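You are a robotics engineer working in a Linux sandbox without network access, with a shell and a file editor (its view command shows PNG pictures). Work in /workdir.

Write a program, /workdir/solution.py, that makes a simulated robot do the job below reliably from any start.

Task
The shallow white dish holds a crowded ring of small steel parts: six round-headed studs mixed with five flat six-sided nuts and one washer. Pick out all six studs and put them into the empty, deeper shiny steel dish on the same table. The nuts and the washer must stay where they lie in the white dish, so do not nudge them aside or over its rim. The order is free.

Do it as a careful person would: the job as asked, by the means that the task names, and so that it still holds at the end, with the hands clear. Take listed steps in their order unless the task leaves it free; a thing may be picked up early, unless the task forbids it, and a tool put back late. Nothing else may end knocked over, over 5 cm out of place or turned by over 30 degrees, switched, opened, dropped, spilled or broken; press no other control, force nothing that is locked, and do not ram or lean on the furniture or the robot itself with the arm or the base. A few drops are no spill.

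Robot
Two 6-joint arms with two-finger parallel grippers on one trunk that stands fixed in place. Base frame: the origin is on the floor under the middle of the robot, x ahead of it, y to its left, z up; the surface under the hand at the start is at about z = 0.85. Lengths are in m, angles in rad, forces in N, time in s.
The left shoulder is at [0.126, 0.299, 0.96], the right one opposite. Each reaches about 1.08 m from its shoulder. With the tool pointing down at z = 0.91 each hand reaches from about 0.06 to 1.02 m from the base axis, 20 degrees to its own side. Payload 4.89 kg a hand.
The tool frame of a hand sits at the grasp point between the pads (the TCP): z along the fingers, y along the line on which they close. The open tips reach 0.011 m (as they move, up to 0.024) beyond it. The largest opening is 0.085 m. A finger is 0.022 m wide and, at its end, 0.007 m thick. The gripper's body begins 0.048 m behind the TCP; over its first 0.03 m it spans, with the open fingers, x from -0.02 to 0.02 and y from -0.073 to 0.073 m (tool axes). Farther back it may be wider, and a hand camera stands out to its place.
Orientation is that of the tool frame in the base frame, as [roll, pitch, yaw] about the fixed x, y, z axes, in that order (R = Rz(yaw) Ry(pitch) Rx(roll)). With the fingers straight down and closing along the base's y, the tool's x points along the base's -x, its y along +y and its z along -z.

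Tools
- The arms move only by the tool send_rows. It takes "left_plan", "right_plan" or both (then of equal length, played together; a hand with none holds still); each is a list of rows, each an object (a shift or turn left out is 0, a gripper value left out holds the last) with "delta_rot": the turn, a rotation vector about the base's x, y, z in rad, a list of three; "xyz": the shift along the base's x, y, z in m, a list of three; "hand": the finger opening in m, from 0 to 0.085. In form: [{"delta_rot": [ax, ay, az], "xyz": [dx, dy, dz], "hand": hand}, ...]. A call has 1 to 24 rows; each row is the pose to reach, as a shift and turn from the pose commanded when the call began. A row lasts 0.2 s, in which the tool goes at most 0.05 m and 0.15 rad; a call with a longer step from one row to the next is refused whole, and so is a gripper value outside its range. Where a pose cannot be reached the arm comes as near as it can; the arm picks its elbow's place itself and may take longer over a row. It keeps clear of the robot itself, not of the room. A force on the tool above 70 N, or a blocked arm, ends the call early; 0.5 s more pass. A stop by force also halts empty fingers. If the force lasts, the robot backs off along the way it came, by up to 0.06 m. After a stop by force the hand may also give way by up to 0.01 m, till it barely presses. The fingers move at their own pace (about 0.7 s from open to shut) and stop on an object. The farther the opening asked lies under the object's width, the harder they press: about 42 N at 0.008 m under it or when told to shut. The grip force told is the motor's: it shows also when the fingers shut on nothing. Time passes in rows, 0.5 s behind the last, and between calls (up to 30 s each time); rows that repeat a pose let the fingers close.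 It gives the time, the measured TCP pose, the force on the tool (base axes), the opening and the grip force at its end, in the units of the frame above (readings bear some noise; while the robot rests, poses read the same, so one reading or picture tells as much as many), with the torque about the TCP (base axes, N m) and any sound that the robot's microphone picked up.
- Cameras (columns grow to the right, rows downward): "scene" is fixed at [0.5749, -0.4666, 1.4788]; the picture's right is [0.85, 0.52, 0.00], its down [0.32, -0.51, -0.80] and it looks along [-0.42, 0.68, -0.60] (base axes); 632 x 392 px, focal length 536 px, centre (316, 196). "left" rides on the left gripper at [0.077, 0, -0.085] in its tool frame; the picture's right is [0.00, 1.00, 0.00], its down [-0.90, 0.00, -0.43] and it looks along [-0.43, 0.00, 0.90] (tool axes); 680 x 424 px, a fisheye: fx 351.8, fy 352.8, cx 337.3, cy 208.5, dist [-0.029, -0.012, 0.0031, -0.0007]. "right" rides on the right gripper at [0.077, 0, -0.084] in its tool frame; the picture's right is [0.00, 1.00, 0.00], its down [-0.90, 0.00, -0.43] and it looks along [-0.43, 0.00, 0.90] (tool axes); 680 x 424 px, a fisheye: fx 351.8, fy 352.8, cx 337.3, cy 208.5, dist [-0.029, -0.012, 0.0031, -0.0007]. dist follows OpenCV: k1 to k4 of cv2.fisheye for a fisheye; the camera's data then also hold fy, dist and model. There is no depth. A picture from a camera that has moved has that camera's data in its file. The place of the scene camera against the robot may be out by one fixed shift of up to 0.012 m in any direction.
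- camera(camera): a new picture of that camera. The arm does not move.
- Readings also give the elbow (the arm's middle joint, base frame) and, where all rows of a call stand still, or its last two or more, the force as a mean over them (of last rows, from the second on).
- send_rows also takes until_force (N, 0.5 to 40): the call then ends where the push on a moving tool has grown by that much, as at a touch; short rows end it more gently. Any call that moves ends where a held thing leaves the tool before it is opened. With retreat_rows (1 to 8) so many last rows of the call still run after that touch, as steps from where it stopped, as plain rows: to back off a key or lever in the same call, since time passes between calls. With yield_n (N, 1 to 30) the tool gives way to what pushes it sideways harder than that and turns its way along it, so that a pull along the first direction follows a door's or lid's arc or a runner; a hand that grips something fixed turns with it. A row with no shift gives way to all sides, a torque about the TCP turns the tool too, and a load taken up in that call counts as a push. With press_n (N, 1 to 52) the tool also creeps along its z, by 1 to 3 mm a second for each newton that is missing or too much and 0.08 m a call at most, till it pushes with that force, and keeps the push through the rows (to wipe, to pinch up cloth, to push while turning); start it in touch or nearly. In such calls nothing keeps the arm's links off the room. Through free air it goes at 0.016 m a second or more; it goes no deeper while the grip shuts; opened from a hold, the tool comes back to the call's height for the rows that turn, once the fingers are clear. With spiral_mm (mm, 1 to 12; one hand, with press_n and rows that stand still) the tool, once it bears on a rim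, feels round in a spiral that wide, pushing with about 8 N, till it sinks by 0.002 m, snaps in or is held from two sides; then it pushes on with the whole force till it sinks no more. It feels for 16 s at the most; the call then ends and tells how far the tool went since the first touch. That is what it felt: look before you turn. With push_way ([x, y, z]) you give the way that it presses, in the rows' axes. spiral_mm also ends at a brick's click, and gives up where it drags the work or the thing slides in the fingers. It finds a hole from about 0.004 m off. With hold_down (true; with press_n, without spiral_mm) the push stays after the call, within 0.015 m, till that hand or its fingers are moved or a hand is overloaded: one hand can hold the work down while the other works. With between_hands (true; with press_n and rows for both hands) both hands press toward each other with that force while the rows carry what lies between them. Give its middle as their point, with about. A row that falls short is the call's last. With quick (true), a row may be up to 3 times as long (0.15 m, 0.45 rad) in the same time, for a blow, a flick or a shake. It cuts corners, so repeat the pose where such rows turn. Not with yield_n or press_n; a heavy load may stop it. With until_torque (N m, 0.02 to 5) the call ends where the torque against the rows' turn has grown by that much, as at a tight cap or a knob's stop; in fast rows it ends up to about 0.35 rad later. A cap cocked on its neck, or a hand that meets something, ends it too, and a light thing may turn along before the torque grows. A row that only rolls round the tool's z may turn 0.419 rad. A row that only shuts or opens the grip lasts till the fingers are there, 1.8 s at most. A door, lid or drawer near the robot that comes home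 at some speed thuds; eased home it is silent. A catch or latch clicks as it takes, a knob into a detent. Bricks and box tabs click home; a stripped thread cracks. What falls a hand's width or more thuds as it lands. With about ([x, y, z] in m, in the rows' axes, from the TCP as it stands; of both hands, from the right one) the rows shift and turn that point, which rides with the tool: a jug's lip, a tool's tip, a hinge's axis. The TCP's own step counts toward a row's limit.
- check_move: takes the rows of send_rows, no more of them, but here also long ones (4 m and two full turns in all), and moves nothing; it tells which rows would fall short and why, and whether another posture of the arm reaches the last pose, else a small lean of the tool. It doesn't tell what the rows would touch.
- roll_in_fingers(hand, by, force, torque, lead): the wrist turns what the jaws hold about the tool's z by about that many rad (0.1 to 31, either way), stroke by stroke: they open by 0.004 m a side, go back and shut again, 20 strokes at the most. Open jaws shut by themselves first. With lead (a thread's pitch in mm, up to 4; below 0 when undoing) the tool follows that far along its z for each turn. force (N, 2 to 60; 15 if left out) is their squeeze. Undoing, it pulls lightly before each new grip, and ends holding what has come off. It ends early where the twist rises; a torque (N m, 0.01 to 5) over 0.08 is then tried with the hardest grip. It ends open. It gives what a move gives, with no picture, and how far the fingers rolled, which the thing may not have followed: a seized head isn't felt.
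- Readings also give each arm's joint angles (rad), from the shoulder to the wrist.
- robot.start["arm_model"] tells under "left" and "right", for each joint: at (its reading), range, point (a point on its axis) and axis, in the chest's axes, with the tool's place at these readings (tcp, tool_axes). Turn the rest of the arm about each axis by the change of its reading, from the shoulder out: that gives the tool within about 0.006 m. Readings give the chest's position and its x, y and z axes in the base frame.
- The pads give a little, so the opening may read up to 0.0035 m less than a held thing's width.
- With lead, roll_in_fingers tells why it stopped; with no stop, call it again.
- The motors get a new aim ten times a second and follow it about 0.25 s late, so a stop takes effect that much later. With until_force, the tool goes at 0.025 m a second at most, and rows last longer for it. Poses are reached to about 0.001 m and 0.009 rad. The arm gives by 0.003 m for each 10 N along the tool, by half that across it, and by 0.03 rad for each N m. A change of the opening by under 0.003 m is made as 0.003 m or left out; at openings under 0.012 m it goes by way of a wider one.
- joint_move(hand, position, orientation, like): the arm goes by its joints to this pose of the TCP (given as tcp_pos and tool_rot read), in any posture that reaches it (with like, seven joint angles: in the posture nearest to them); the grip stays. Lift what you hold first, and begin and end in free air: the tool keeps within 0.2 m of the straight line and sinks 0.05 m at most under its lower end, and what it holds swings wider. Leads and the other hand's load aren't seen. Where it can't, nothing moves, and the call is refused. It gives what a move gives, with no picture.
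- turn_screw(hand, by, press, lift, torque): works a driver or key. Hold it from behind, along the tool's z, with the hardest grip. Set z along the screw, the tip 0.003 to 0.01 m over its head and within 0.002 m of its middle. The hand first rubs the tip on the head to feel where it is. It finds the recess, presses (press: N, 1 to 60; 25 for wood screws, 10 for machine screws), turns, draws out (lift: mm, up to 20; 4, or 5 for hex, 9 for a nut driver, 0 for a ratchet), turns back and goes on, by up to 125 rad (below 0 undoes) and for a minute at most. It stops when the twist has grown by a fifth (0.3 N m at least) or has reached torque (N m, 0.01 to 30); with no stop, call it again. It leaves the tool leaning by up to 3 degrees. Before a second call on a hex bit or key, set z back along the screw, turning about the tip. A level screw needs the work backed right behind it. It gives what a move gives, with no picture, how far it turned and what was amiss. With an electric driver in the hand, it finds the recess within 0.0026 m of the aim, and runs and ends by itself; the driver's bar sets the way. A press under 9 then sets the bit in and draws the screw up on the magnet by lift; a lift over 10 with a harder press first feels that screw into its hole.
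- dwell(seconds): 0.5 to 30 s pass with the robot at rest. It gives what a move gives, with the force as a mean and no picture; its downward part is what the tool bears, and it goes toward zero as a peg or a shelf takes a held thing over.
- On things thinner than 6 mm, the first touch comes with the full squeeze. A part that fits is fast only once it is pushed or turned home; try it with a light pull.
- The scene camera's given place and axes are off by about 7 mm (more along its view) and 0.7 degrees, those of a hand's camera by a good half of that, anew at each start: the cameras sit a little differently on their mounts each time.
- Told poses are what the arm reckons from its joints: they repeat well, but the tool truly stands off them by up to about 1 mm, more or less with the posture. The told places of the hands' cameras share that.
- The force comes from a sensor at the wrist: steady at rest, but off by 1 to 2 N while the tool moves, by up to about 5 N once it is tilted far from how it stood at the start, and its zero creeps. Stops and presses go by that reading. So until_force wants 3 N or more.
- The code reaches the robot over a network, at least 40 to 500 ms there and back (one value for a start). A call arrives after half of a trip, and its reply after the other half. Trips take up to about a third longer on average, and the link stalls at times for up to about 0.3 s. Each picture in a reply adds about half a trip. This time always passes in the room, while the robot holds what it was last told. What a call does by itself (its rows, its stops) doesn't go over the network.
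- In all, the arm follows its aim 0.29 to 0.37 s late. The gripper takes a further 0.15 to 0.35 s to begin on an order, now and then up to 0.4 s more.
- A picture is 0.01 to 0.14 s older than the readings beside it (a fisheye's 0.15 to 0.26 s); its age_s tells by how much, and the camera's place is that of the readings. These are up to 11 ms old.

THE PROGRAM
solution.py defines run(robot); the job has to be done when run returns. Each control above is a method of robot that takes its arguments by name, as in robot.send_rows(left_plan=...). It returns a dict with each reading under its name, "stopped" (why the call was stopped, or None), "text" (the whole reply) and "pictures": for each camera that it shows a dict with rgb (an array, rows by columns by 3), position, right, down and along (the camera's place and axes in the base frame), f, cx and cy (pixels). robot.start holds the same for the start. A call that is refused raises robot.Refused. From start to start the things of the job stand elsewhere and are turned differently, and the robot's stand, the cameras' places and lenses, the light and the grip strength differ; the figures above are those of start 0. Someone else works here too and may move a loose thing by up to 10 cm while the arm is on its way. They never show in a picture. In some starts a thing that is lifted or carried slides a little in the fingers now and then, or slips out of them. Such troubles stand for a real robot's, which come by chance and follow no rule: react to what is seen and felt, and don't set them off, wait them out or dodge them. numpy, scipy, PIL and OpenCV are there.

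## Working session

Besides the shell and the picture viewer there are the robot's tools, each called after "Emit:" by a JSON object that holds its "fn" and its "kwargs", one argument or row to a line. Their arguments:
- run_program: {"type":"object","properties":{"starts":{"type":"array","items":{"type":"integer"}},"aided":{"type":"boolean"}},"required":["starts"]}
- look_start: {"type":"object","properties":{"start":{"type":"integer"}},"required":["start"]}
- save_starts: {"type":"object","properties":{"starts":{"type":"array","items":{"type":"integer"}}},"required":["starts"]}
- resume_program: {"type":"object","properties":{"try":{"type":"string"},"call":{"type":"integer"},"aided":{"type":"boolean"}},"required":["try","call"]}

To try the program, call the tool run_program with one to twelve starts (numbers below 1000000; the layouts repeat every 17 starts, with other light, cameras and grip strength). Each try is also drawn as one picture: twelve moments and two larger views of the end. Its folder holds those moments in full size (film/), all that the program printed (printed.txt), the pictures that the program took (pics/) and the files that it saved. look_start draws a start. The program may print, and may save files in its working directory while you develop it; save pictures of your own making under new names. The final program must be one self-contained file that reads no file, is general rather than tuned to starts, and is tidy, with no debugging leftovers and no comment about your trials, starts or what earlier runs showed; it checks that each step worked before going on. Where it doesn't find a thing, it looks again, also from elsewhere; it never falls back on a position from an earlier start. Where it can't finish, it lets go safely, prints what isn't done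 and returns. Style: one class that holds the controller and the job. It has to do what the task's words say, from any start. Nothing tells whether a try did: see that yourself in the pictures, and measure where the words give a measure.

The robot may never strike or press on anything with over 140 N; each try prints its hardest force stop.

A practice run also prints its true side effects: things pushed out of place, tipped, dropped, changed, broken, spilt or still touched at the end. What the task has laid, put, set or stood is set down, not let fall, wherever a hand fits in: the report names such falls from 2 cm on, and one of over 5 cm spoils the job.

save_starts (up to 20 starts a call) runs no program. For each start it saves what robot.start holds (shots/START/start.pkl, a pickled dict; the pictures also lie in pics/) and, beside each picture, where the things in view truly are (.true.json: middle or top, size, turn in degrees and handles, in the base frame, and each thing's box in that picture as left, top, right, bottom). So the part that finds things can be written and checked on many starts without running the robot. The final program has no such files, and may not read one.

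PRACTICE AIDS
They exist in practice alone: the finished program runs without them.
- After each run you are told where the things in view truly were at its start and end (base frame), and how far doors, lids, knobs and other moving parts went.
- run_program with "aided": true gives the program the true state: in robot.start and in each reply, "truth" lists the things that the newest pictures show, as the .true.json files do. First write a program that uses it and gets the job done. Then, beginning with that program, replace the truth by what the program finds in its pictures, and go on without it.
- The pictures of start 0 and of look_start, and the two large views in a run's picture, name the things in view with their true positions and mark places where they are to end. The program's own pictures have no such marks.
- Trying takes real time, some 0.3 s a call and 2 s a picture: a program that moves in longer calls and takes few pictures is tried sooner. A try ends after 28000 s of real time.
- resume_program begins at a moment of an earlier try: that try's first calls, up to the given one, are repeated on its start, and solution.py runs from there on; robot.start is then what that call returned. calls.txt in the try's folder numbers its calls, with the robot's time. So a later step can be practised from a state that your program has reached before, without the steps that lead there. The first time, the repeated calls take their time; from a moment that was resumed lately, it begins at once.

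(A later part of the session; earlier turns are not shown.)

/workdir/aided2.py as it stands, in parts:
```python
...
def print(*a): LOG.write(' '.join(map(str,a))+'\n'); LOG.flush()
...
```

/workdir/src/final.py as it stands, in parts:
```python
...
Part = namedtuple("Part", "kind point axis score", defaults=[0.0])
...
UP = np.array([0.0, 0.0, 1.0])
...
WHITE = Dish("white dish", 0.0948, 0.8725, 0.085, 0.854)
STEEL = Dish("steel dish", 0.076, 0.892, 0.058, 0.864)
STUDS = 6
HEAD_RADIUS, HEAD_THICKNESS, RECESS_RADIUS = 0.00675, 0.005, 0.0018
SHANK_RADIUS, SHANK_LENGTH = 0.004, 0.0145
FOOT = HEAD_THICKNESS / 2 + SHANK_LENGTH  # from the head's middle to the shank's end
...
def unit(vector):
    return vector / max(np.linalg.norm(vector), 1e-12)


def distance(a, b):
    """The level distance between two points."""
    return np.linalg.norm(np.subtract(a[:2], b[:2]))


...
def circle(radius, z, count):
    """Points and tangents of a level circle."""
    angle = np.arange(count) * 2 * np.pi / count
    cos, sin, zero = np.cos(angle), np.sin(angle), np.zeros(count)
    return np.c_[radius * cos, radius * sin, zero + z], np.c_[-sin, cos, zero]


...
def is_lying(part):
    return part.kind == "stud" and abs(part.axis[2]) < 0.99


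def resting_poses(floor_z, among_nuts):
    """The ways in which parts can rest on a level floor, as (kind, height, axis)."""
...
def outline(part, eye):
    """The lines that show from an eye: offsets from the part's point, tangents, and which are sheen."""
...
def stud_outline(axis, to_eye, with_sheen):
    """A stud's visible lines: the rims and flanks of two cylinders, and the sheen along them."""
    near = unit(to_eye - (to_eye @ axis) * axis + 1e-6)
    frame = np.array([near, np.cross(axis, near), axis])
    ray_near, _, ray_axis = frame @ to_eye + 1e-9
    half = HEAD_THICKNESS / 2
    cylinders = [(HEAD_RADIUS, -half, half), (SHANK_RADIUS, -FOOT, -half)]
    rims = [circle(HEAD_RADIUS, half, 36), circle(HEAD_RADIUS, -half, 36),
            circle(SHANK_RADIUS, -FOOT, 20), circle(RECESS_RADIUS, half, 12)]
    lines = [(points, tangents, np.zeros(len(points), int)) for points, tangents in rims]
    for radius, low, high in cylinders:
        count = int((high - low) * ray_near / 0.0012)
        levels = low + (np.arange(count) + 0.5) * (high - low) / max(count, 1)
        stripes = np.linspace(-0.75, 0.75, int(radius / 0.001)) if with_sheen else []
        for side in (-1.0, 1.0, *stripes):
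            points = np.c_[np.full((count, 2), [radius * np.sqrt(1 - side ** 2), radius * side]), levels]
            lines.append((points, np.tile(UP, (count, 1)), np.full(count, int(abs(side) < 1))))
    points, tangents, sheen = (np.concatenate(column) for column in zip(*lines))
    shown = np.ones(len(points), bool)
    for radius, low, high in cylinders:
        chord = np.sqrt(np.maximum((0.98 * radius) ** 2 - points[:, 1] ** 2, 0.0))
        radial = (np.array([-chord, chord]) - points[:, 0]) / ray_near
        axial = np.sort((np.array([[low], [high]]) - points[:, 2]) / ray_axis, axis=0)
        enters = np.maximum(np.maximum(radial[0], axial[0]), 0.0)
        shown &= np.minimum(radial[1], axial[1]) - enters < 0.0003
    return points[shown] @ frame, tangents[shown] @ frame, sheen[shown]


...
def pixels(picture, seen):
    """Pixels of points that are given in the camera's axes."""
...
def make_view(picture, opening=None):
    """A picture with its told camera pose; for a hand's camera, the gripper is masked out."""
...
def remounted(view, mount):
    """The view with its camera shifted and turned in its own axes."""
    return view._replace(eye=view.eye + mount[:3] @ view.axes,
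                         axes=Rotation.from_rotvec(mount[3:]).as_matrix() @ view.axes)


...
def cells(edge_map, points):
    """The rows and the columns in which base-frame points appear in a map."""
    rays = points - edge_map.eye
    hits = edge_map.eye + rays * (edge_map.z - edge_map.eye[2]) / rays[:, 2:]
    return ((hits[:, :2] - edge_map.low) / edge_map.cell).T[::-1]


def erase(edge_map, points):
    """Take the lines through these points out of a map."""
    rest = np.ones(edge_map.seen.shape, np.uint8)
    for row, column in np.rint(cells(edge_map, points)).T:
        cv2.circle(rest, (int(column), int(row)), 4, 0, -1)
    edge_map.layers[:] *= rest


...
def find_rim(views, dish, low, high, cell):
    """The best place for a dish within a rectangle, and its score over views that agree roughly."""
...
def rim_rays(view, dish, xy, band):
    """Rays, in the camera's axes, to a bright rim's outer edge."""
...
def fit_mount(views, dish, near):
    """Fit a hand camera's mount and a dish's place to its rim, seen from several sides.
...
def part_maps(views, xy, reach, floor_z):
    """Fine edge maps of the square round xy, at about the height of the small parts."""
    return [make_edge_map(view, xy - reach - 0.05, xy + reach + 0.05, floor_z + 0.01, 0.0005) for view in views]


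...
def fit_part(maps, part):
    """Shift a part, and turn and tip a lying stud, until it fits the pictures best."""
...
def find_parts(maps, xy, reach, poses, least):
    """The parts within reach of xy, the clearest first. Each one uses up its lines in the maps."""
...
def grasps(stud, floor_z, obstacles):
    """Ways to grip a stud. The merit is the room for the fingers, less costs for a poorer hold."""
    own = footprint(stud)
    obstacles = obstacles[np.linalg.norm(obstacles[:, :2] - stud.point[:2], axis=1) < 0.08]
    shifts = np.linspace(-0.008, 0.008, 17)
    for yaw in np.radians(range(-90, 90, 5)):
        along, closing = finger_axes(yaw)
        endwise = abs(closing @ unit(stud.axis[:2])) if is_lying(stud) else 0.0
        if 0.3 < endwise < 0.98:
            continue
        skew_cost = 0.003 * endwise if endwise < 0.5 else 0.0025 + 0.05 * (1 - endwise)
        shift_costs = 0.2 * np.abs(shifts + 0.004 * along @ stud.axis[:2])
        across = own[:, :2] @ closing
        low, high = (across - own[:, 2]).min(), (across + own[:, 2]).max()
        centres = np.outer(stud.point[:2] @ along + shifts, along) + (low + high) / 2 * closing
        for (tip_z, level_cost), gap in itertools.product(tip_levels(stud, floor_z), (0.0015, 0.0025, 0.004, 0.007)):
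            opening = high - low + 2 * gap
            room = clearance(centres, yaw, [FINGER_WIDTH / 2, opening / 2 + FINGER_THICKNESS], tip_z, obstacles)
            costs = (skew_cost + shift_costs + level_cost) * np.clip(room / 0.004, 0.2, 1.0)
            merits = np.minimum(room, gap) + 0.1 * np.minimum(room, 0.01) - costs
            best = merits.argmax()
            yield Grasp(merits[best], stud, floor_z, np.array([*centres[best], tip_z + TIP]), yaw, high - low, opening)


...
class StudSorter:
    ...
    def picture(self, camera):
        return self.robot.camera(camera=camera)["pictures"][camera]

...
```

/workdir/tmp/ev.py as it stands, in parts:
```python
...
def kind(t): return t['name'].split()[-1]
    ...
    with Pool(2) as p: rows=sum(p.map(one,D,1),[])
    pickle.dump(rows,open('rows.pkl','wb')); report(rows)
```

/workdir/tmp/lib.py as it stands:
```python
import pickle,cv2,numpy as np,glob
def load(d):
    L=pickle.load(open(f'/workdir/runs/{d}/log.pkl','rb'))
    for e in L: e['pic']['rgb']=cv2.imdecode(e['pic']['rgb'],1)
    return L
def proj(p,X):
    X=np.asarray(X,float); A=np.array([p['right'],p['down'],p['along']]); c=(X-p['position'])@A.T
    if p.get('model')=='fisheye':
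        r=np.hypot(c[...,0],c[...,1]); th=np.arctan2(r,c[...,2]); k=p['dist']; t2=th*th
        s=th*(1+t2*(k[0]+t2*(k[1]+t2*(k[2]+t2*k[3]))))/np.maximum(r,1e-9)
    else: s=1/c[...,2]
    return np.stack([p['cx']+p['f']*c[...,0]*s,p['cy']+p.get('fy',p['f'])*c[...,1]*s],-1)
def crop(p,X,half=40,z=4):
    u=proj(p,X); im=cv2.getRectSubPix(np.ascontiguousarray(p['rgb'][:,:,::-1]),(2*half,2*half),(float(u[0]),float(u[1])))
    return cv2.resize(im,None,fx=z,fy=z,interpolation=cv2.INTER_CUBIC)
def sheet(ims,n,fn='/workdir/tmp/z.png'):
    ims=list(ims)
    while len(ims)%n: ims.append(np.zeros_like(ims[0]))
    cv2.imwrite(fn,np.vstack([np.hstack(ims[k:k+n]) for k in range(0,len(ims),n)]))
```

```bash
cd /workdir && cat runs/006_start1/dev.txt | cut -c1-260 && echo && cat runs/006_start10/dev.txt | cut -c1-220 | head -50
```

```text
   rim white dish [0.466 0.112] 1.74
   rim steel dish [ 0.444 -0.256] 1.11
   rim white dish [0.46 0.1 ] 1.05
   rim white dish [0.462 0.098] 0.81
   rim white dish [0.462 0.104] 0.92
   rim white dish [0.458 0.1  ] 0.82
mount [ 0.6  4.2 -1.1  0.3  3.3  1.2] [0.4629 0.1   ] 0.22
   rim white dish [0.463 0.1  ] 1.15
t=35 pic7 white U0.83(413,71) n0.80(405,100) n0.77(434,151) n0.75(492,150) U0.69(413,129) n0.67(492,50) U0.66(463,42) n0.61(521,100) U0.47(513,71) U0.47(463,159) U0.40(513,129) w0.23(433,50)
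pick U0.83(413,71) merit 6.6 yaw -60 w 13.5 open 27.5 tip 4.7 off 0.0
   check U0.40(413,71) shift 0.4
  -> True 0.0136
   rim steel dish [ 0.445 -0.265] 0.54
   !move right [ 0.481  -0.265   0.8882] at [0.4811, -0.2655, 0.8922] [-0.1, 0.4, 1.0] 0.0136 stopped in row 23 (right hand): the forc
release at [ 0.4811 -0.2655  0.8922] 0.0136
   rim steel dish [ 0.445 -0.266] 0.97
t=89 pic12 steel 
   rim steel dish [ 0.445 -0.265] 1.0
t=107 pic16 steel U0.30(481,-265)
   rim white dish [0.463 0.1  ] 1.09
t=124 pic19 white n0.84(405,100) n0.83(434,151) n0.77(492,150) n0.73(492,50) n0.71(521,100) U0.69(413,130) U0.68(463,42) U0.47(513,71) U0.44(463,159) U0.43(514,129) w0.28(433,50)
pick U0.69(413,130) merit 6.6 yaw 60 w 13.5 open 27.5 tip 4.7 off 0.0
   check U0.55(413,130) shift 0.2
  -> True 0.0136
   rim steel dish [ 0.445 -0.265] 0.52
   !move right [ 0.466  -0.286   0.8882] at [0.4657, -0.2856, 0.8918] [-0.4, 0.5, 0.4] 0.0132 stopped in row 23 (right hand): the forc
release at [ 0.4657 -0.2856  0.8918] 0.0132
   rim steel dish [ 0.445 -0.266] 1.0
t=179 pic24 steel U0.25(465,-286)
   rim steel dish [ 0.445 -0.265] 1.0
t=197 pic28 steel U0.33(465,-286) U0.30(482,-265)
   rim white dish [0.463 0.1  ] 1.08
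t=214 pic31 white n0.88(405,100) n0.80(434,151) n0.78(492,50) n0.76(492,150) n0.72(521,100) U0.62(463,42) U0.46(513,129) U0.42(463,159) U0.42(513,71) w0.29(433,51)
pick U0.62(463,42) merit 6.5 yaw 0 w 13.5 open 27.5 tip 4.7 off 0.0
   check U0.02(462,42) shift 0.4
  -> False 0.0281
   rim white dish [0.463 0.1  ] 1.07
t=245 pic35 white n0.80(492,150) n0.78(405,100) n0.77(492,50) n0.77(434,151) n0.74(521,100) U0.54(463,159) U0.41(514,71) U0.41(513,129) L0.37(478,110) w0.27(433,50)
pick L0.37(478,110) merit 7.9 yaw 75 w 14.0 open 28.0 tip 3.2 off 4.0
   check L0.59(478,109) shift 0.3
  -> True 0.014
   rim steel dish [ 0.445 -0.266] 0.53
   !move right [ 0.451  -0.248   0.8867] at [0.4514, -0.2483, 0.8903] [0.0, -0.4, -0.5] 0.014 stopped in row 23 (right hand): the forc
release at [ 0.4514 -0.2483  0.8903] 0.014
   rim steel dish [ 0.445 -0.266] 0.93
t=299 pic40 steel L0.47(456,-248) U0.24(465,-285)
   rim steel dish [ 0.445 -0.265] 0.98
t=318 pic44 steel L0.37(455,-248) U0.35(481,-265) U0.30(466,-286)
   rim white dish [0.463 0.1  ] 1.13
t=335 pic47 white n0.76(434,151) n0.75(492,150) n0.75(405,100) n0.73(492,50) n0.65(521,100) U0.50(463,158) U0.40(513,71) U0.36(514,129)
pick U0.50(463,158) merit 6.3 yaw 0 w 13.5 open 27.5 tip 4.7 off 0.0
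   check U0.54(463,158) shift 0.2
  -> True 0.0136
   rim steel dish [ 0.445 -0.265] 0.57
   !move right [ 0.439  -0.292   0.8882] at [0.4387, -0.2919, 0.8922] [0.1, 0.2, -0.1] 0.0136 stopped in row 23 (right hand): the forc
release at [ 0.4387 -0.2919  0.8922] 0.0136
   rim steel dish [ 0.445 -0.266] 0.91
t=387 pic52 steel L0.41(456,-248) U0.36(482,-265) U0.29(438,-292) U0.26(465,-285)
   rim white dish [0.463 0.1  ] 1.15
t=404 pic55 white n0.82(405,100) n0.79(434,151) n0.77(492,150) n0.75(492,50) n0.68(521,100) U0.49(513,71) U0.43(514,129)
pick U0.49(513,71) merit 6.3 yaw 60 w 13.5 open 27.5 tip 4.7 off 0.0
   check U0.75(513,72) shift 0.9
  -> True 0.0136
   rim steel dish [ 0.445 -0.265] 0.49
   !move right [ 0.418  -0.259   0.8882] at [0.4185, -0.2593, 0.8923] [0.3, 0.4, 0.4] 0.0136 stopped in row 23 (right hand): the forc
release at [ 0.4185 -0.2593  0.8923] 0.0136
   rim steel dish [ 0.445 -0.265] 0.92
t=458 pic60 steel U0.57(418,-259) L0.39(455,-247) U0.27(439,-292) U0.27(482,-265)
   rim steel dish [ 0.445 -0.265] 0.97
t=476 pic64 steel U0.48(418,-259) L0.39(456,-248) U0.33(481,-265) U0.27(438,-292) U0.27(465,-286)
   rim white dish [0.463 0.1  ] 1.13
t=492 pic67 white n0.79(404,100) n0.78(492,50) n0.76(434,151) n0.76(492,150) n0.69(521,100) U0.37(513,129) w0.25(433,50)
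pick U0.37(513,129) merit 6.1 yaw -60 w 13.5 open 27.5 tip 4.7 off 0.0
   check U0.70(513,128) shift 1.1
  -> True 0.0136
   rim steel dish [ 0.445 -0.265] 0.51
   !move right [ 0.433  -0.232   0.8882] at [0.4329, -0.2324, 0.8925] [-0.9, 0.0, 0.0] 0.0132 stopped in row 23 (right hand): the forc
release at [ 0.4329 -0.2324  0.8925] 0.0132
   rim steel dish [ 0.445 -0.266] 0.91
t=548 pic72 steel U0.52(417,-259) U0.48(433,-232) L0.42(455,-247) U0.29(482,-265) U0.29(439,-292)
   rim steel dish [ 0.445 -0.265] 1.0
t=567 pic76 steel U0.43(417,-259) L0.38(455,-248) U0.36(433,-232) U0.34(465,-286) U0.33(482,-265)
   rim white dish [0.463 0.1  ] 1.09
t=585 pic79 white n0.79(405,100) n0.77(434,151) n0.75(492,50) n0.74(492,150) n0.69(521,100) w0.26(433,50)
   rim white dish [0.463 0.1  ] 1.13
t=614 pic83 white n0.76(404,100) n0.73(492,150) n0.70(492,50) n0.69(434,151) n0.66(521,100) w0.26(433,50)
   rim steel dish [ 0.445 -0.266] 0.93
t=642 pic86 steel U0.48(433,-231) U0.48(417,-259) U0.37(482,-265) L0.36(455,-248) U0.31(465,-286)
   rim steel dish [ 0.445 -0.265] 0.97
t=662 pic90 steel U0.53(418,-259) L0.38(456,-248) U0.38(433,-231) U0.35(465,-286) U0.33(482,-265) U0.26(439,-292)

   rim white dish [ 0.394 -0.092] 1.59
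   rim steel dish [ 0.314 -0.498] 0.72
   rim white dish [ 0.394 -0.092] 1.91
   rim steel dish [ 0.308 -0.508] 1.05
   rim white dish [ 0.384 -0.1  ] 1.09
   rim white dish [ 0.384 -0.094] 0.89
   rim white dish [ 0.378 -0.1  ] 0.94
   rim white dish [ 0.382 -0.1  ] 0.89
mount [ 3.2 -2.4  2.8 -3.8 -3.5 -0.8] [ 0.3803 -0.0956] 0.21
   rim white dish [ 0.38  -0.096] 1.17
t=41 pic10 white U0.92(330,-67) n0.87(351,-45) n0.86(409,-45) n0.82(322,-96) n0.81(439,-95) n0.75(410,-146) U0.74(380,-37) U0.63(330,-125) U0.49(381,-154) U0.46(431,-66) U0.41(431,-124) w0.39(351,-146)
pick U0.92(330,-67) merit 6.4 yaw 60 w 13.5 open 27.5 tip 4.7 off 0.0
   check U0.69(330,-66) shift 0.4
  -> True 0.0136
   rim steel dish [ 0.305 -0.503] 0.46
   !move right [ 0.341  -0.503   0.8882] at [0.3417, -0.5031, 0.8922] [0.2, 0.1, 1.2] 0.0132 stopped in row 23 (right hand): the forc
release at [ 0.3417 -0.5031  0.8922] 0.0132
   rim steel dish [ 0.306 -0.503] 0.78
t=96 pic15 steel U0.43(342,-503)
   rim white dish [ 0.38  -0.096] 1.19
t=112 pic18 white n0.86(409,-45) n0.83(351,-45) n0.78(322,-96) n0.71(439,-95) U0.68(380,-37) n0.67(410,-146) U0.63(330,-126) U0.50(431,-66) U0.48(431,-124) w0.42(351,-146) U0.42(380,-154)
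pick U0.68(380,-37) merit 6.0 yaw -90 w 13.5 open 27.5 tip 10.5 off 0.0
   check U0.36(381,-38) shift 1.8
  -> True 0.0132
   rim steel dish [ 0.305 -0.503] 0.47
   !move right [ 0.317 -0.527  0.894] at [0.317, -0.5276, 0.8976] [0.0, -0.2, 0.9] 0.0132 stopped in row 23 (right hand): the forc
release at [ 0.317  -0.5276  0.8976] 0.0132
   rim steel dish [ 0.306 -0.503] 0.84
t=167 pic23 steel U0.39(319,-527) U0.38(342,-503)
   rim white dish [ 0.38  -0.096] 1.18
t=182 pic26 white n0.84(409,-45) n0.83(322,-96) n0.80(351,-45) n0.76(439,-95) n0.74(410,-146) U0.66(330,-125) U0.56(431,-66) U0.51(431,-124) U0.48(381,-154) w0.41(351,-146)
pick U0.66(330,-125) merit 6.3 yaw -30 w 13.5 open 27.5 tip 4.7 off 7.0
   check U0.46(331,-125) shift 0.9
  -> True 0.0136
   rim steel dish [ 0.305 -0.503] 0.43
   !move right [ 0.314  -0.479   0.8882] at [0.3134, -0.4789, 0.8922] [-0.4, 0.3, 0.6] 0.0136 stopped in row 23 (right hand): the forc
release at [ 0.3134 -0.4789  0.8922] 0.0136
   rim steel dish [ 0.306 -0.503] 0.84
t=234 pic31 steel U0.45(318,-527) U0.29(342,-503)
   rim steel dish [ 0.306 -0.503] 0.87
t=253 pic35 steel U0.40(342,-503)
   rim white dish [ 0.38  -0.096] 1.21
t=270 pic38 white n0.84(439,-95) n0.83(351,-46) n0.82(322,-96) n0.78(409,-45) n0.73(410,-146) U0.54(381,-154) U0.53(430,-66) U0.46(431,-124) w0.44(351,-146)
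pick U0.54(381,-154) merit 6.3 yaw -30 w 13.5 open 27.5 tip 4.7 off 7.0
   check U0.57(380,-153) shift 0.7
  -> True 0.0136
   rim steel dish [ 0.305 -0.503] 0.46
   !move right [ 0.314  -0.479   0.8882] at [0.3146, -0.4791, 0.9072] [-0.2, 1.1, 1.3] 0.0136 stopped in row 16 (right hand): the forc
   !move right [ 0.287  -0.524   0.8882] at [0.2867, -0.5241, 0.8927] [-0.1, 0.5, 1.0] 0.0136 stopped in row 23 (right hand): the forc
release at [ 0.2867 -0.5241  0.8927] 0.0136
```

View /workdir/runs/006_start1/film.png

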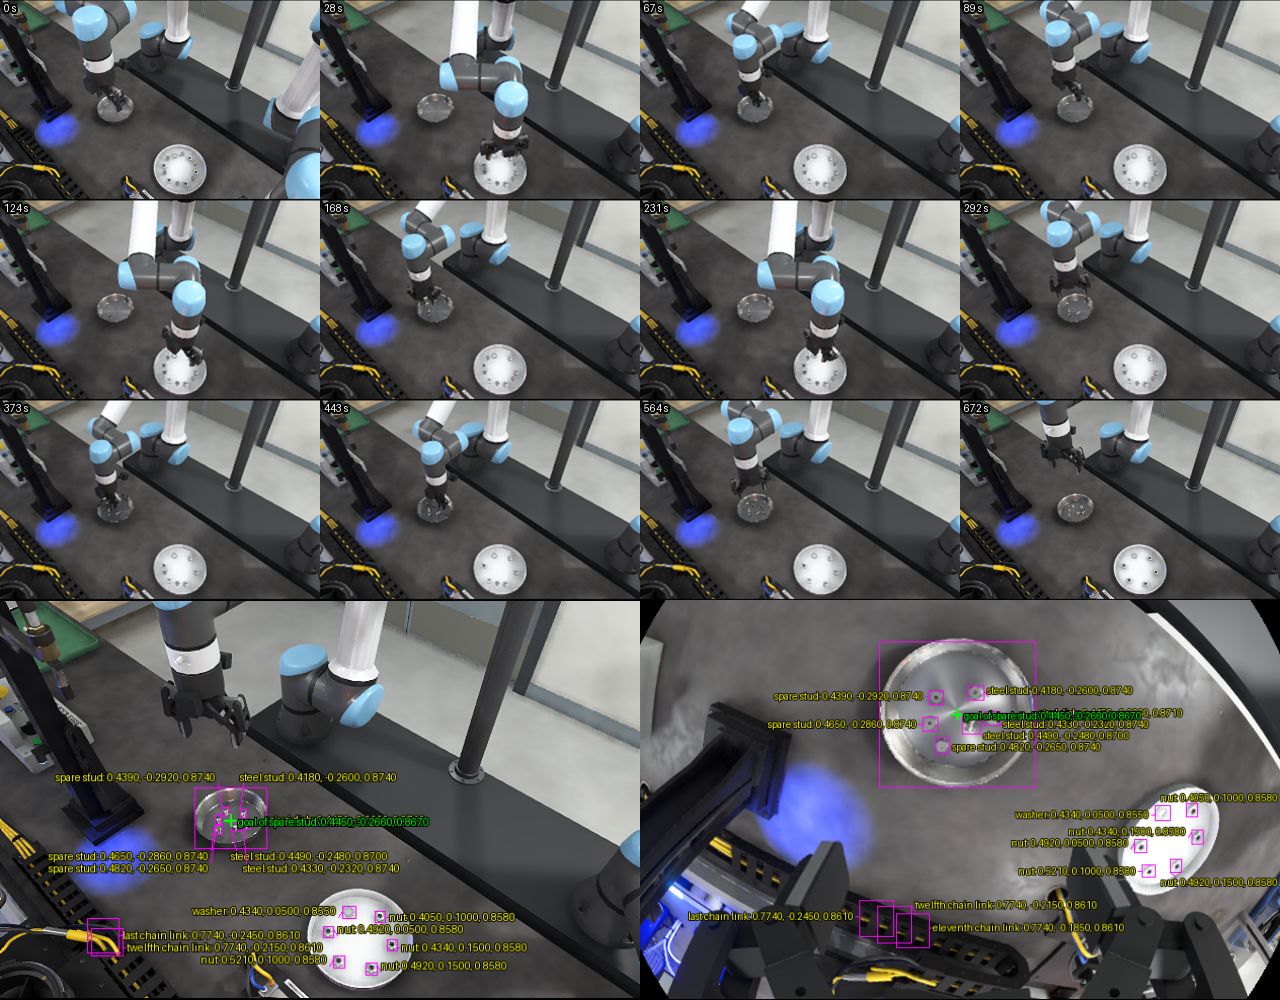

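```bash
cd /workdir/tmp && export OMP_NUM_THREADS=1 OPENBLAS_NUM_THREADS=1 && cat > rl.py <<'E'
import sys; sys.path.insert(0,'../src')
from lib import *; import final as F; from final import *
cv2.setNumThreads(1); np.set_printoptions(precision=2,suppress=True,linewidth=170)
def rec(d):
    R=pickle.load(open(f'/workdir/runs/{d}/rec.pkl','rb'))
    for r in R: r['parts']=[Part(*p) for p in r['parts']]
    return R
def views(r): return [remounted(make_view(dict(p,rgb=cv2.imdecode(p['rgb'],1)),0.085),r['mount']) for p in r['pics']]
def draw(v,parts,X,half=0.022,px=240):
    g=np.linspace(-half,half,px); P=np.stack(np.meshgrid(X[0]+g,X[1]+g,[X[2]]),-1)[:,:,0]
    im=cv2.remap(v.picture['rgb'][:,:,::-1],pixels(v.picture,(P-v.eye)@v.axes.T).astype(np.float32),None,cv2.INTER_CUBIC)
    im=cv2.normalize(im,None,0,255,cv2.NORM_MINMAX)
    for p in parts:
        r=p.point+F.outline(p,v.eye)[0]-v.eye; q=(v.eye+r*(X[2]-v.eye[2])/r[:,2:])[:,:2]
        for u in (q-X[:2]+half)/(2*half)*(px-1): cv2.circle(im,tuple(int(round(a)) for a in u),1,(0,0,255),-1)
    return im
def lab(p): return p.kind[0] if p.kind != 'stud' else 'L' if is_lying(p) else 'U' if p.axis[2] > 0 else 'I'
E
cat > t.py <<'E'
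from rl import *
ims=[]
for d in('006_start1','006_start10'):
    R=rec(d)
    for r in (R[0],[r for r in R if r['tag']=='steel'][-1]):
        V=views(r); fz=0.854 if r['tag']=='white' else 0.864
        M=part_maps(V,r['xy'],0.08,fz)
        U=[p for p in r['parts'] if lab(p)=='U']
        for p in U:
            s=[fit_part(M,p._replace(point=p.point+[0,0,dz*1e-3])).score for dz in np.arange(-2.5,1.6,0.5)]
            print(d,r['tag'],np.round((p.point[:2]-r['xy'])*1e3),np.array(s),np.array([fit_part([m],p).score for m in M]))
        for p in (U[0],U[-1]):
            ims+=[draw(v,[p],p.point,0.016,300) for v in V[:3]]
sheet(ims,6)
E
python t.py
```

```text
006_start1 white [-50. -29.] [0.65 0.69 0.73 0.76 0.8  0.83 0.85 0.86 0.87] [1.15 0.54 0.92]
006_start1 white [-50.  29.] [0.64 0.66 0.67 0.68 0.68 0.69 0.69 0.7  0.7 ] [0.44 0.95 0.9 ]
006_start1 white [ -0. -58.] [0.48 0.52 0.57 0.6  0.63 0.66 0.67 0.67 0.66] [0.95 0.61 0.53]
006_start1 white [ 50. -29.] [0.36 0.4  0.43 0.45 0.47 0.47 0.46 0.44 0.42] [0.56 0.4  0.49]
006_start1 white [ 0. 59.] [0.38 0.4  0.42 0.44 0.45 0.47 0.49 0.5  0.51] [0.42 0.88 0.42]
006_start1 white [51. 29.] [0.29 0.32 0.34 0.36 0.38 0.4  0.4  0.4  0.39] [0.43 0.56 0.33]
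006_start1 steel [-27.   6.] [0.46 0.49 0.52 0.54 0.54 0.54 0.53 0.51 0.5 ] [0.42 0.66 0.48 0.74]
006_start1 steel [-12.  34.] [0.32 0.34 0.36 0.37 0.38 0.38 0.37 0.37 0.36] [0.38 0.34 0.59 0.54]
006_start1 steel [ 20. -21.] [0.25 0.28 0.3  0.33 0.35 0.36 0.37 0.36 0.35] [0.35 0.31 0.58 0.34]
006_start1 steel [37.  0.] [0.28 0.29 0.31 0.32 0.33 0.34 0.33 0.31 0.29] [0.27 0.26 0.41 0.56]
006_start1 steel [ -6. -27.] [0.28 0.28 0.27 0.26 0.26 0.26 0.27 0.28 0.29] [0.29 0.19 0.7  0.27]
006_start10 white [-51.  29.] [0.81 0.85 0.88 0.9  0.92 0.92 0.9  0.86 0.81] [0.57 1.13 1.13]
006_start10 white [-0. 59.] [0.62 0.67 0.71 0.73 0.75 0.74 0.73 0.7  0.67] [0.6  1.08 0.57]
006_start10 white [-50. -30.] [0.55 0.57 0.58 0.6  0.62 0.63 0.63 0.63 0.62] [1.08 0.37 0.7 ]
006_start10 white [  1. -58.] [0.5  0.51 0.51 0.51 0.5  0.48 0.47 0.45 0.44] [0.69 0.42 0.45]
006_start10 white [50. 30.] [0.49 0.5  0.49 0.48 0.47 0.46 0.45 0.44 0.42] [0.47 0.54 0.59]
006_start10 white [ 51. -29.] [0.38 0.4  0.41 0.42 0.42 0.41 0.4  0.38 0.37] [0.62 0.45 0.41]
006_start10 steel [-26.  15.] [0.32 0.36 0.4  0.43 0.48 0.5  0.51 0.51 0.49] [0.64 0.31 0.63 0.57]
006_start10 steel [ 1. 24.] [0.39 0.41 0.42 0.42 0.4  0.39 0.37 0.36 0.35] [0.49 0.52 0.48 0.53]
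006_start10 steel [36. -1.] [0.37 0.38 0.38 0.38 0.38 0.37 0.36 0.34 0.31] [0.48 0.33 0.43 0.37]
006_start10 steel [5. 1.] [0.42 0.43 0.43 0.42 0.4  0.37 0.33 0.29 0.26] [0.5  0.35 0.49 0.49]
006_start10 steel [ 13. -26.] [0.36 0.37 0.38 0.37 0.35 0.35 0.35 0.34 0.33] [0.25 0.42 0.59 0.4 ]
006_start10 steel [-14. -22.] [0.34 0.35 0.33 0.33 0.33 0.32 0.32 0.32 0.31] [0.25 0.3  0.6  0.42]
```

View /workdir/tmp/z.png

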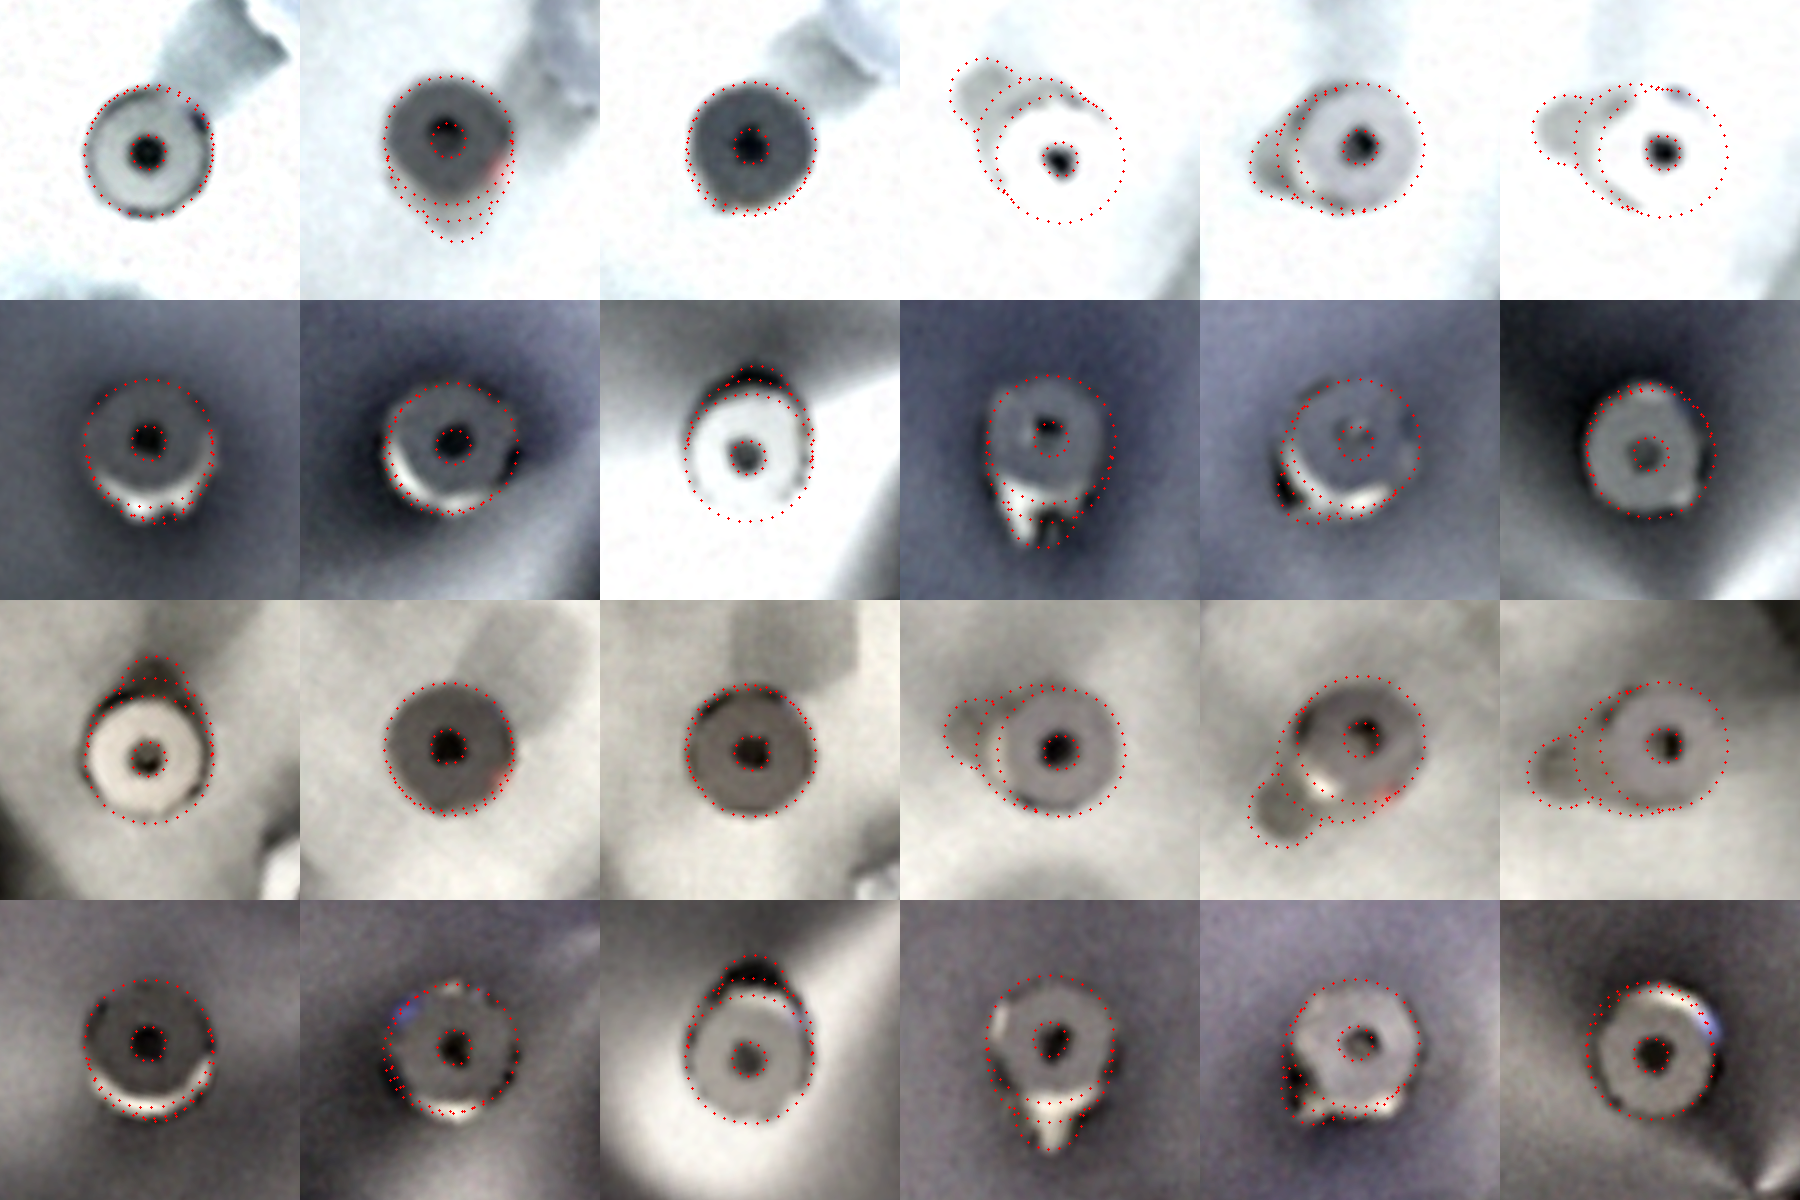

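```bash
cd /workdir/tmp && export OMP_NUM_THREADS=1 OPENBLAS_NUM_THREADS=1 && cat > ds.py <<'E'
from rl import *
# dataset of crops round true parts
def cal(L):
    V=[make_view(e['pic'],e['st'][e['cam']+'_opening']) for e in L[:4]]
    c=np.mean([t['centre'][:2] for t in L[0]['truth'] if t['size'][0]<0.03],0)
    return fit_mount(V,WHITE,c)
FL={'white':0.854,'table':0.85,'steel':0.864}
def sets():
    for d in [f'004_start{i}' for i in range(6)]+[f'005_start{i}' for i in(6,7,8,9,10,11,18,30)]:
        L=load(d); m,xy,_=cal(L)
        S=[('white',L[1:4],xy)]
        if d[2]=='4':
            E=[e for e in L if e['tag']=='end']; S.append(('steel',E,np.array([t['centre'][:2] for t in E[0]['truth'] if t['name']=='stud dish'][0])))
        for k,e in enumerate(L):
            if 'at' in e and 'at' not in L[k-1]: S.append((e['tag'],L[k:k+3],e['at']))
        for tag,E,at in S:
            T=[t for t in E[-1]['truth'] if t['size'][0]<0.03]
            dishes={STEEL:np.array(t['centre'][:2]) for t in E[-1]['truth'] if t['name']=='stud dish'}; dishes[WHITE]=xy
            yield dict(run=d,tag=tag,xy=at,mount=m,pics=[dict(e['pic'],rgb=cv2.imencode('.png',e['pic']['rgb'])[1]) for e in E],
                       true=[(t['name'].split()[-1],np.array(t['centre']),t['tilt']) for t in T],dishes={k.name:v for k,v in dishes.items()})
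if __name__=='__main__':
    pickle.dump(list(sets()),open('sets.pkl','wb'))
E
python ds.py && cat > t.py <<'E'
from ds import *
S=pickle.load(open('sets.pkl','rb')); print(len(S),[sum(s['tag']==t for s in S) for t in FL])
C=[]
for s in S:
    V=views(s); fz=FL[s['tag']]; M=part_maps(V,s['xy'],0.08,fz)
    for k,c,tl in s['true']:
        if k=='stud' and tl<10 and distance(c,s['xy'])<0.075 and abs(c[2]-fz-0.01)<0.003:
            p=fit_part(M,Part('stud',np.array([*c[:2],fz+FOOT]),UP)); C.append((s['tag'],M,p))
print(len(C))
def ring(M,p,r,z,side,layer=0):
    out=[]
    for m in M:
        P,T=circle(r,z,48); near=P[:,:2]@unit((m.eye-p.point)[:2])/r
        sel={'near':near>0.5,'far':near<-0.5,'side':abs(near)<0.5,'all':near>-2}[side]
        w=np.vstack([np.full(sel.sum(),layer),cells(m,p.point+P[sel])]); d=-np.exp(-2j*np.arctan2(T[sel,1],T[sel,0]))
        out.append((map_coordinates(m.layers,w,order=1)@d).real/sel.sum())
    return np.mean(out)
for tag in('white','steel'):
    D=[c for c in C if c[0]==tag][:50]
    print(tag,len(D)); rs=np.arange(4.5,8.6,0.5); print('        ',rs)
    for side in('far','side','near'):
        for z in(2.5,1.2,-2.5): print(side,z,np.array([np.mean([ring(M,p,r*1e-3,z*1e-3,side) for _,M,p in D]) for r in rs]))
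    rs=np.arange(1,2.6,0.2); print('        ',rs)
    for z in(2.5,1.5): print('recess',z,np.array([np.mean([ring(M,p,r*1e-3,z*1e-3,'all') for _,M,p in D]) for r in rs]))
E
python t.py
```

```text
68 [30, 24, 14]
161
white 50
         [4.5 5.  5.5 6.  6.5 7.  7.5 8.  8.5]
far 2.5 [-0.22 -0.12  0.03  0.3   0.62  0.52  0.07 -0.18 -0.19]
far 1.2 [-0.23 -0.21 -0.11  0.06  0.42  0.68  0.42 -0.02 -0.2 ]
far -2.5 [ 0.08 -0.05 -0.14 -0.15 -0.08  0.13  0.36  0.41  0.3 ]
side 2.5 [-0.21 -0.07  0.05  0.1   0.43  0.65  0.32 -0.08 -0.2 ]
side 1.2 [-0.2  -0.06  0.04  0.03  0.36  0.69  0.4  -0.04 -0.21]
side -2.5 [-0.07 -0.06 -0.09  0.    0.33  0.6   0.42  0.05 -0.15]
near 2.5 [-0.19 -0.03  0.21  0.21  0.11  0.22  0.29  0.16 -0.  ]
near 1.2 [-0.07  0.16  0.22  0.03  0.09  0.34  0.29  0.07 -0.05]
near -2.5 [ 0.04 -0.01 -0.01  0.11  0.3   0.29  0.09 -0.06 -0.1 ]
         [1.  1.2 1.4 1.6 1.8 2.  2.2 2.4]
recess 2.5 [0.46 0.67 0.87 1.01 1.05 0.97 0.79 0.57]
recess 1.5 [0.41 0.58 0.74 0.86 0.9  0.85 0.72 0.54]
steel 37
         [4.5 5.  5.5 6.  6.5 7.  7.5 8.  8.5]
far 2.5 [-0.18  0.02  0.21  0.33  0.42  0.25 -0.01 -0.1  -0.11]
far 1.2 [-0.22 -0.14  0.06  0.21  0.36  0.41  0.19 -0.03 -0.1 ]
far -2.5 [ 0.03 -0.11 -0.16 -0.1   0.02  0.15  0.28  0.32  0.22]
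side 2.5 [-0.14  0.02  0.13  0.15  0.29  0.28  0.08 -0.07 -0.12]
side 1.2 [-0.15 -0.01  0.1   0.13  0.28  0.31  0.11 -0.06 -0.12]
side -2.5 [-0.09 -0.02  0.02  0.11  0.26  0.29  0.13 -0.03 -0.09]
near 2.5 [-0.14 -0.04  0.05  0.04  0.12  0.31  0.33  0.12 -0.02]
near 1.2 [-0.09  0.02  0.06  0.06  0.23  0.36  0.22  0.02 -0.04]
near -2.5 [ 0.07  0.11  0.15  0.24  0.27  0.12 -0.   -0.02 -0.05]
         [1.  1.2 1.4 1.6 1.8 2.  2.2 2.4]
recess 2.5 [0.48 0.64 0.79 0.88 0.9  0.83 0.69 0.51]
recess 1.5 [0.41 0.56 0.69 0.78 0.8  0.75 0.64 0.49]
```

```bash
cd /workdir && python - <<'E'
s=open('src/final.py').read()
s=s.replace('''    half = HEAD_THICKNESS / 2
    cylinders = [(HEAD_RADIUS, -half, half), (SHANK_RADIUS, -FOOT, -half)]
    rims = [circle(HEAD_RADIUS, half, 36), circle(HEAD_RADIUS, -half, 36),
            circle(SHANK_RADIUS, -FOOT, 20), circle(RECESS_RADIUS, half, 12)]
''','''    half = HEAD_THICKNESS / 2
    cylinders = [(HEAD_RADIUS, -half, half - CHAMFER), (SHANK_RADIUS, -FOOT, -half)]
    rims = [circle(HEAD_RADIUS, half - CHAMFER, 36), circle(HEAD_RADIUS, -half, 30), circle(SHANK_RADIUS, -FOOT, 20)]
    if ray_axis > 0.25:  # the recess is the surest mark, so it gets many points
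        rims.append(circle(RECESS_RADIUS, half, int(40 * ray_axis)))
''')
s=s.replace('HEAD_RADIUS, HEAD_THICKNESS, RECESS_RADIUS = 0.00675, 0.005, 0.0018','HEAD_RADIUS, HEAD_THICKNESS, CHAMFER, RECESS_RADIUS = 0.00675, 0.005, 0.0011, 0.00175')
s=s.replace('(0.0015, 0.0025, 0.004, 0.007)','(0.0015, 0.0025, 0.004, 0.006)')
s=s.replace('merits = np.minimum(room, gap) + 0.1 * np.minimum(room, 0.01) - costs','merits = np.minimum(room, min(gap, 0.0045)) + 0.1 * (np.minimum(room, 0.01) + gap * 1.5) - costs')
open('src/final.py','w').write(s)
E
cd tmp && export OMP_NUM_THREADS=1 OPENBLAS_NUM_THREADS=1 && cat > ev2.py <<'E'
from rl import *
from multiprocessing import Pool
FL={'white':0.854,'table':0.85,'steel':0.864}
S=pickle.load(open('sets.pkl','rb'))
def one(i):
    s=S[i]; tag=s['tag']; V=views(s); D={'white':WHITE,'steel':STEEL}.get(tag)
    xy=s['dishes'][D.name] if D else s['xy']; reach=D.floor_radius-0.003 if D else 0.08
    M=part_maps(V,xy,reach,FL[tag])
    for m in M if D else []: erase(m,circle(D.floor_radius,D.floor_z,360)[0]+[*xy,0])
    P=find_parts(M,xy,reach,resting_poses(FL[tag],tag=='white'),0.19)
    off=lambda q: tag=='table' and (q[0]>0.56 or any(distance(q,a)<(0.0948 if n[0]=='w' else 0.076) for n,a in s['dishes'].items()))
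    T=[t for t in s['true'] if distance(t[1],xy)<reach+0.008 and not off(t[1])]
    used=set(); rows=[]
    for p in P:
        if off(p.point): continue
        mid=p.point-(0.00725*p.axis if p.kind=='stud' else 0)
        ok=[j for j,t in enumerate(T) if j not in used and t[0]==p.kind and distance(t[1],mid)<0.004 and (p.kind!='stud' or abs(np.degrees(np.arccos(p.axis[2]))-t[2])<40)]
        if ok: used.add(ok[0])
        rows.append((i,tag,'T' if ok else 'F',lab(p),p.score,p,distance(T[ok[0]][1],mid) if ok else 0))
    for j,t in enumerate(T):
        if j not in used and distance(t[1],xy)<reach-0.008: rows.append((i,tag,'M',t[0]+str(t[2]),0,t[1]))
    return rows
def report(rows):
    for tag in FL:
        for tf in 'TF':
            for l in 'ULInw':
                R=[r for r in rows if r[1:4]==(tag,tf,l)]; s=np.sort([r[4] for r in R])
                if len(s): print(tag,tf,l,len(s),*((s[:5],'med',np.median(s).round(2),'err',np.percentile([r[6]*1e3 for r in R],[50,100])) if tf=='T' else (s[::-1][:5],)))
    print('miss',[(r[0],r[1],r[3]) for r in rows if r[2]=='M'])
def show(sel):
    ims=[]
    for r in sel:
        V=views(S[r[0]])
        for v in (V+V)[:3]:
            im=draw(v,[] if r[2]=='M' else [r[5]],np.array(r[5]) if r[2]=='M' else r[5].point-0.007*r[5].axis*is_lying(r[5]),px=200)
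            cv2.putText(im,f'{r[0]} {r[2]} {r[3]} {r[4]:.2f}',(2,12),0,0.42,(0,255,0),1); ims.append(im)
    sheet(ims,9)
if __name__=='__main__':
    with Pool(2) as p: rows=sum(p.map(one,range(len(S)),1),[])
    pickle.dump(rows,open('rows.pkl','wb')); report(rows)
E
time python ev2.py
```

```text
white T U 104 [0.48 0.5  0.51 0.57 0.57] med 0.77 err [0.74 2.33]
white T L 13 [0.27 0.3  0.32 0.42 0.42] med 0.45 err [0.77 1.05]
white T n 145 [0.58 0.62 0.63 0.64 0.65] med 0.81 err [0.74 1.89]
white T w 29 [0.28 0.34 0.34 0.37 0.37] med 0.4 err [0.89 2.42]
white F U 3 [0.43 0.34 0.3 ]
white F L 13 [0.52 0.26 0.24 0.24 0.23]
white F I 8 [0.32 0.25 0.24 0.23 0.22]
white F n 4 [0.42 0.4  0.34 0.3 ]
white F w 19 [0.32 0.29 0.24 0.23 0.23]
table T U 15 [0.76 0.76 0.79 0.81 0.85] med 0.9 err [0.79 1.37]
table T L 18 [0.3  0.32 0.34 0.37 0.38] med 0.42 err [1.39 2.32]
table F L 15 [0.3  0.25 0.23 0.23 0.22]
steel T U 32 [0.47 0.53 0.54 0.56 0.56] med 0.69 err [0.71 1.83]
steel T L 2 [0.42 0.44] med 0.43 err [1.12 1.74]
steel F U 8 [0.55 0.5  0.48 0.46 0.43]
steel F L 3 [0.21 0.21 0.19]
miss [(10, 'white', 'stud0'), (10, 'white', 'stud0'), (10, 'white', 'stud0'), (10, 'white', 'stud0'), (10, 'white', 'stud0'), (10, 'white', 'stud0'), (10, 'white', 'nut0'), (10, 'white', 'nut0'), (10, 'white', 'nut0'), (10, 'white', 'nut0'), (10, 'white', 'nut0'), (10, 'white', 'washer0'), (11, 'steel', 'stud0'), (11, 'steel', 'stud0'), (11, 'steel', 'stud0'), (11, 'steel', 'stud0'), (11, 'steel', 'stud0'), (60, 'white', 'stud0')]
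real	6m2.976s
user	11m51.284s
sys	0m1.913s
```

```bash
cd /workdir/tmp && export OMP_NUM_THREADS=1 OPENBLAS_NUM_THREADS=1 && cat > t.py <<'E'
from ds import *
import ev2
rows=pickle.load(open('rows.pkl','rb'))
ev2.report([r for r in rows if r[0] not in(10,11)])
for d in [f'004_start{i}' for i in range(6)]+[f'005_start{i}' for i in(6,7,8,9,10,11,18,30)]:
    L=load(d); m,xy,r=cal(L); c=np.mean([t['centre'][:2] for t in L[0]['truth'] if t['size'][0]<0.03],0)
    print(d,m*1e3,(xy-c)*1e3,round(r*1e3,2))
    if d=='004_start5':
        V=[make_view(e['pic'],e['st'][e['cam']+'_opening']) for e in L[:4]]
        ims=[]
        for v in V:
            q,s=find_rim([v],WHITE,c-.12,c+.12,0.002); print('   ',(q-c)*1e3,s)
            im=v.picture['rgb'][:,:,::-1].copy()
            for u in pixels(v.picture,rim_rays(v,WHITE,q,0.007)@np.eye(3)): cv2.circle(im,tuple(int(a) for a in u),1,(0,0,255),-1)
            ims.append(im)
        sheet(ims,2)
E
python t.py
```

```text
white T U 104 [0.48 0.5  0.51 0.57 0.57] med 0.77 err [0.74 2.33]
white T L 13 [0.27 0.3  0.32 0.42 0.42] med 0.45 err [0.77 1.05]
white T n 145 [0.58 0.62 0.63 0.64 0.65] med 0.81 err [0.74 1.89]
white T w 29 [0.28 0.34 0.34 0.37 0.37] med 0.4 err [0.89 2.42]
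white F L 9 [0.52 0.23 0.22 0.21 0.2 ]
white F I 8 [0.32 0.25 0.24 0.23 0.22]
white F w 17 [0.24 0.23 0.23 0.23 0.22]
table T U 15 [0.76 0.76 0.79 0.81 0.85] med 0.9 err [0.79 1.37]
table T L 18 [0.3  0.32 0.34 0.37 0.38] med 0.42 err [1.39 2.32]
table F L 15 [0.3  0.25 0.23 0.23 0.22]
steel T U 32 [0.47 0.53 0.54 0.56 0.56] med 0.69 err [0.71 1.83]
steel T L 2 [0.42 0.44] med 0.43 err [1.12 1.74]
steel F U 1 [0.21]
steel F L 3 [0.21 0.21 0.19]
miss [(60, 'white', 'stud0')]
004_start0 [-1.88 -2.61 -3.64  3.86 -1.84 -0.61] [0.   0.78] 0.2
004_start1 [ 1.88  3.79 -1.1   1.94  8.71 -0.78] [-0.02  0.11] 0.2
004_start2 [ 0.01  0.61  0.25 -4.01  2.04 -1.38] [-0.23  0.16] 0.19
004_start3 [ 3.33  3.26  6.04  5.03 -1.99 -0.93] [-0.41  0.95] 0.19
004_start4 [ 0.95  0.84  6.29  6.86 -2.85 -0.4 ] [-0.52 -0.43] 0.23
004_start5 [ 11.71  -7.77   4.2   31.8  -23.59 196.92] [ 1.8 -1.1] 1.39
    [-8. -4.] 1.2533669471740723
    [ 4. -6.] 0.4208051860332489
    [ 2. -2.] 0.48566585779190063
    [ -4. -14.] 0.5253846645355225
005_start6 [-0.48  1.45  2.32 -1.64 -1.66 -0.45] [-0.93 -0.8 ] 0.21
005_start7 [-0.62  3.66 -2.12  6.59 -3.58 -1.92] [-0.14  0.56] 0.2
005_start8 [ -0.98  -6.25 -10.12   3.93   0.72  -0.37] [-0.23  0.47] 0.21
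005_start9 [ 1.19  3.68 -0.4  -1.01 -1.39 -1.04] [ 0.03 -0.17] 0.22
005_start10 [ 2.61 -1.97  3.07 -5.2  -5.56 -1.31] [0.45 0.43] 0.2
005_start11 [-3.59 -1.02 -2.23 -8.09 -9.38 -0.34] [-0.08  0.24] 0.2
005_start18 [ 2.01 -1.33 -2.15  1.96  1.9  -0.02] [-1.12  0.19] 0.21
005_start30 [ 3.11 -2.18  0.36  7.7   0.14  0.24] [ 0.53 -0.88] 0.23
```

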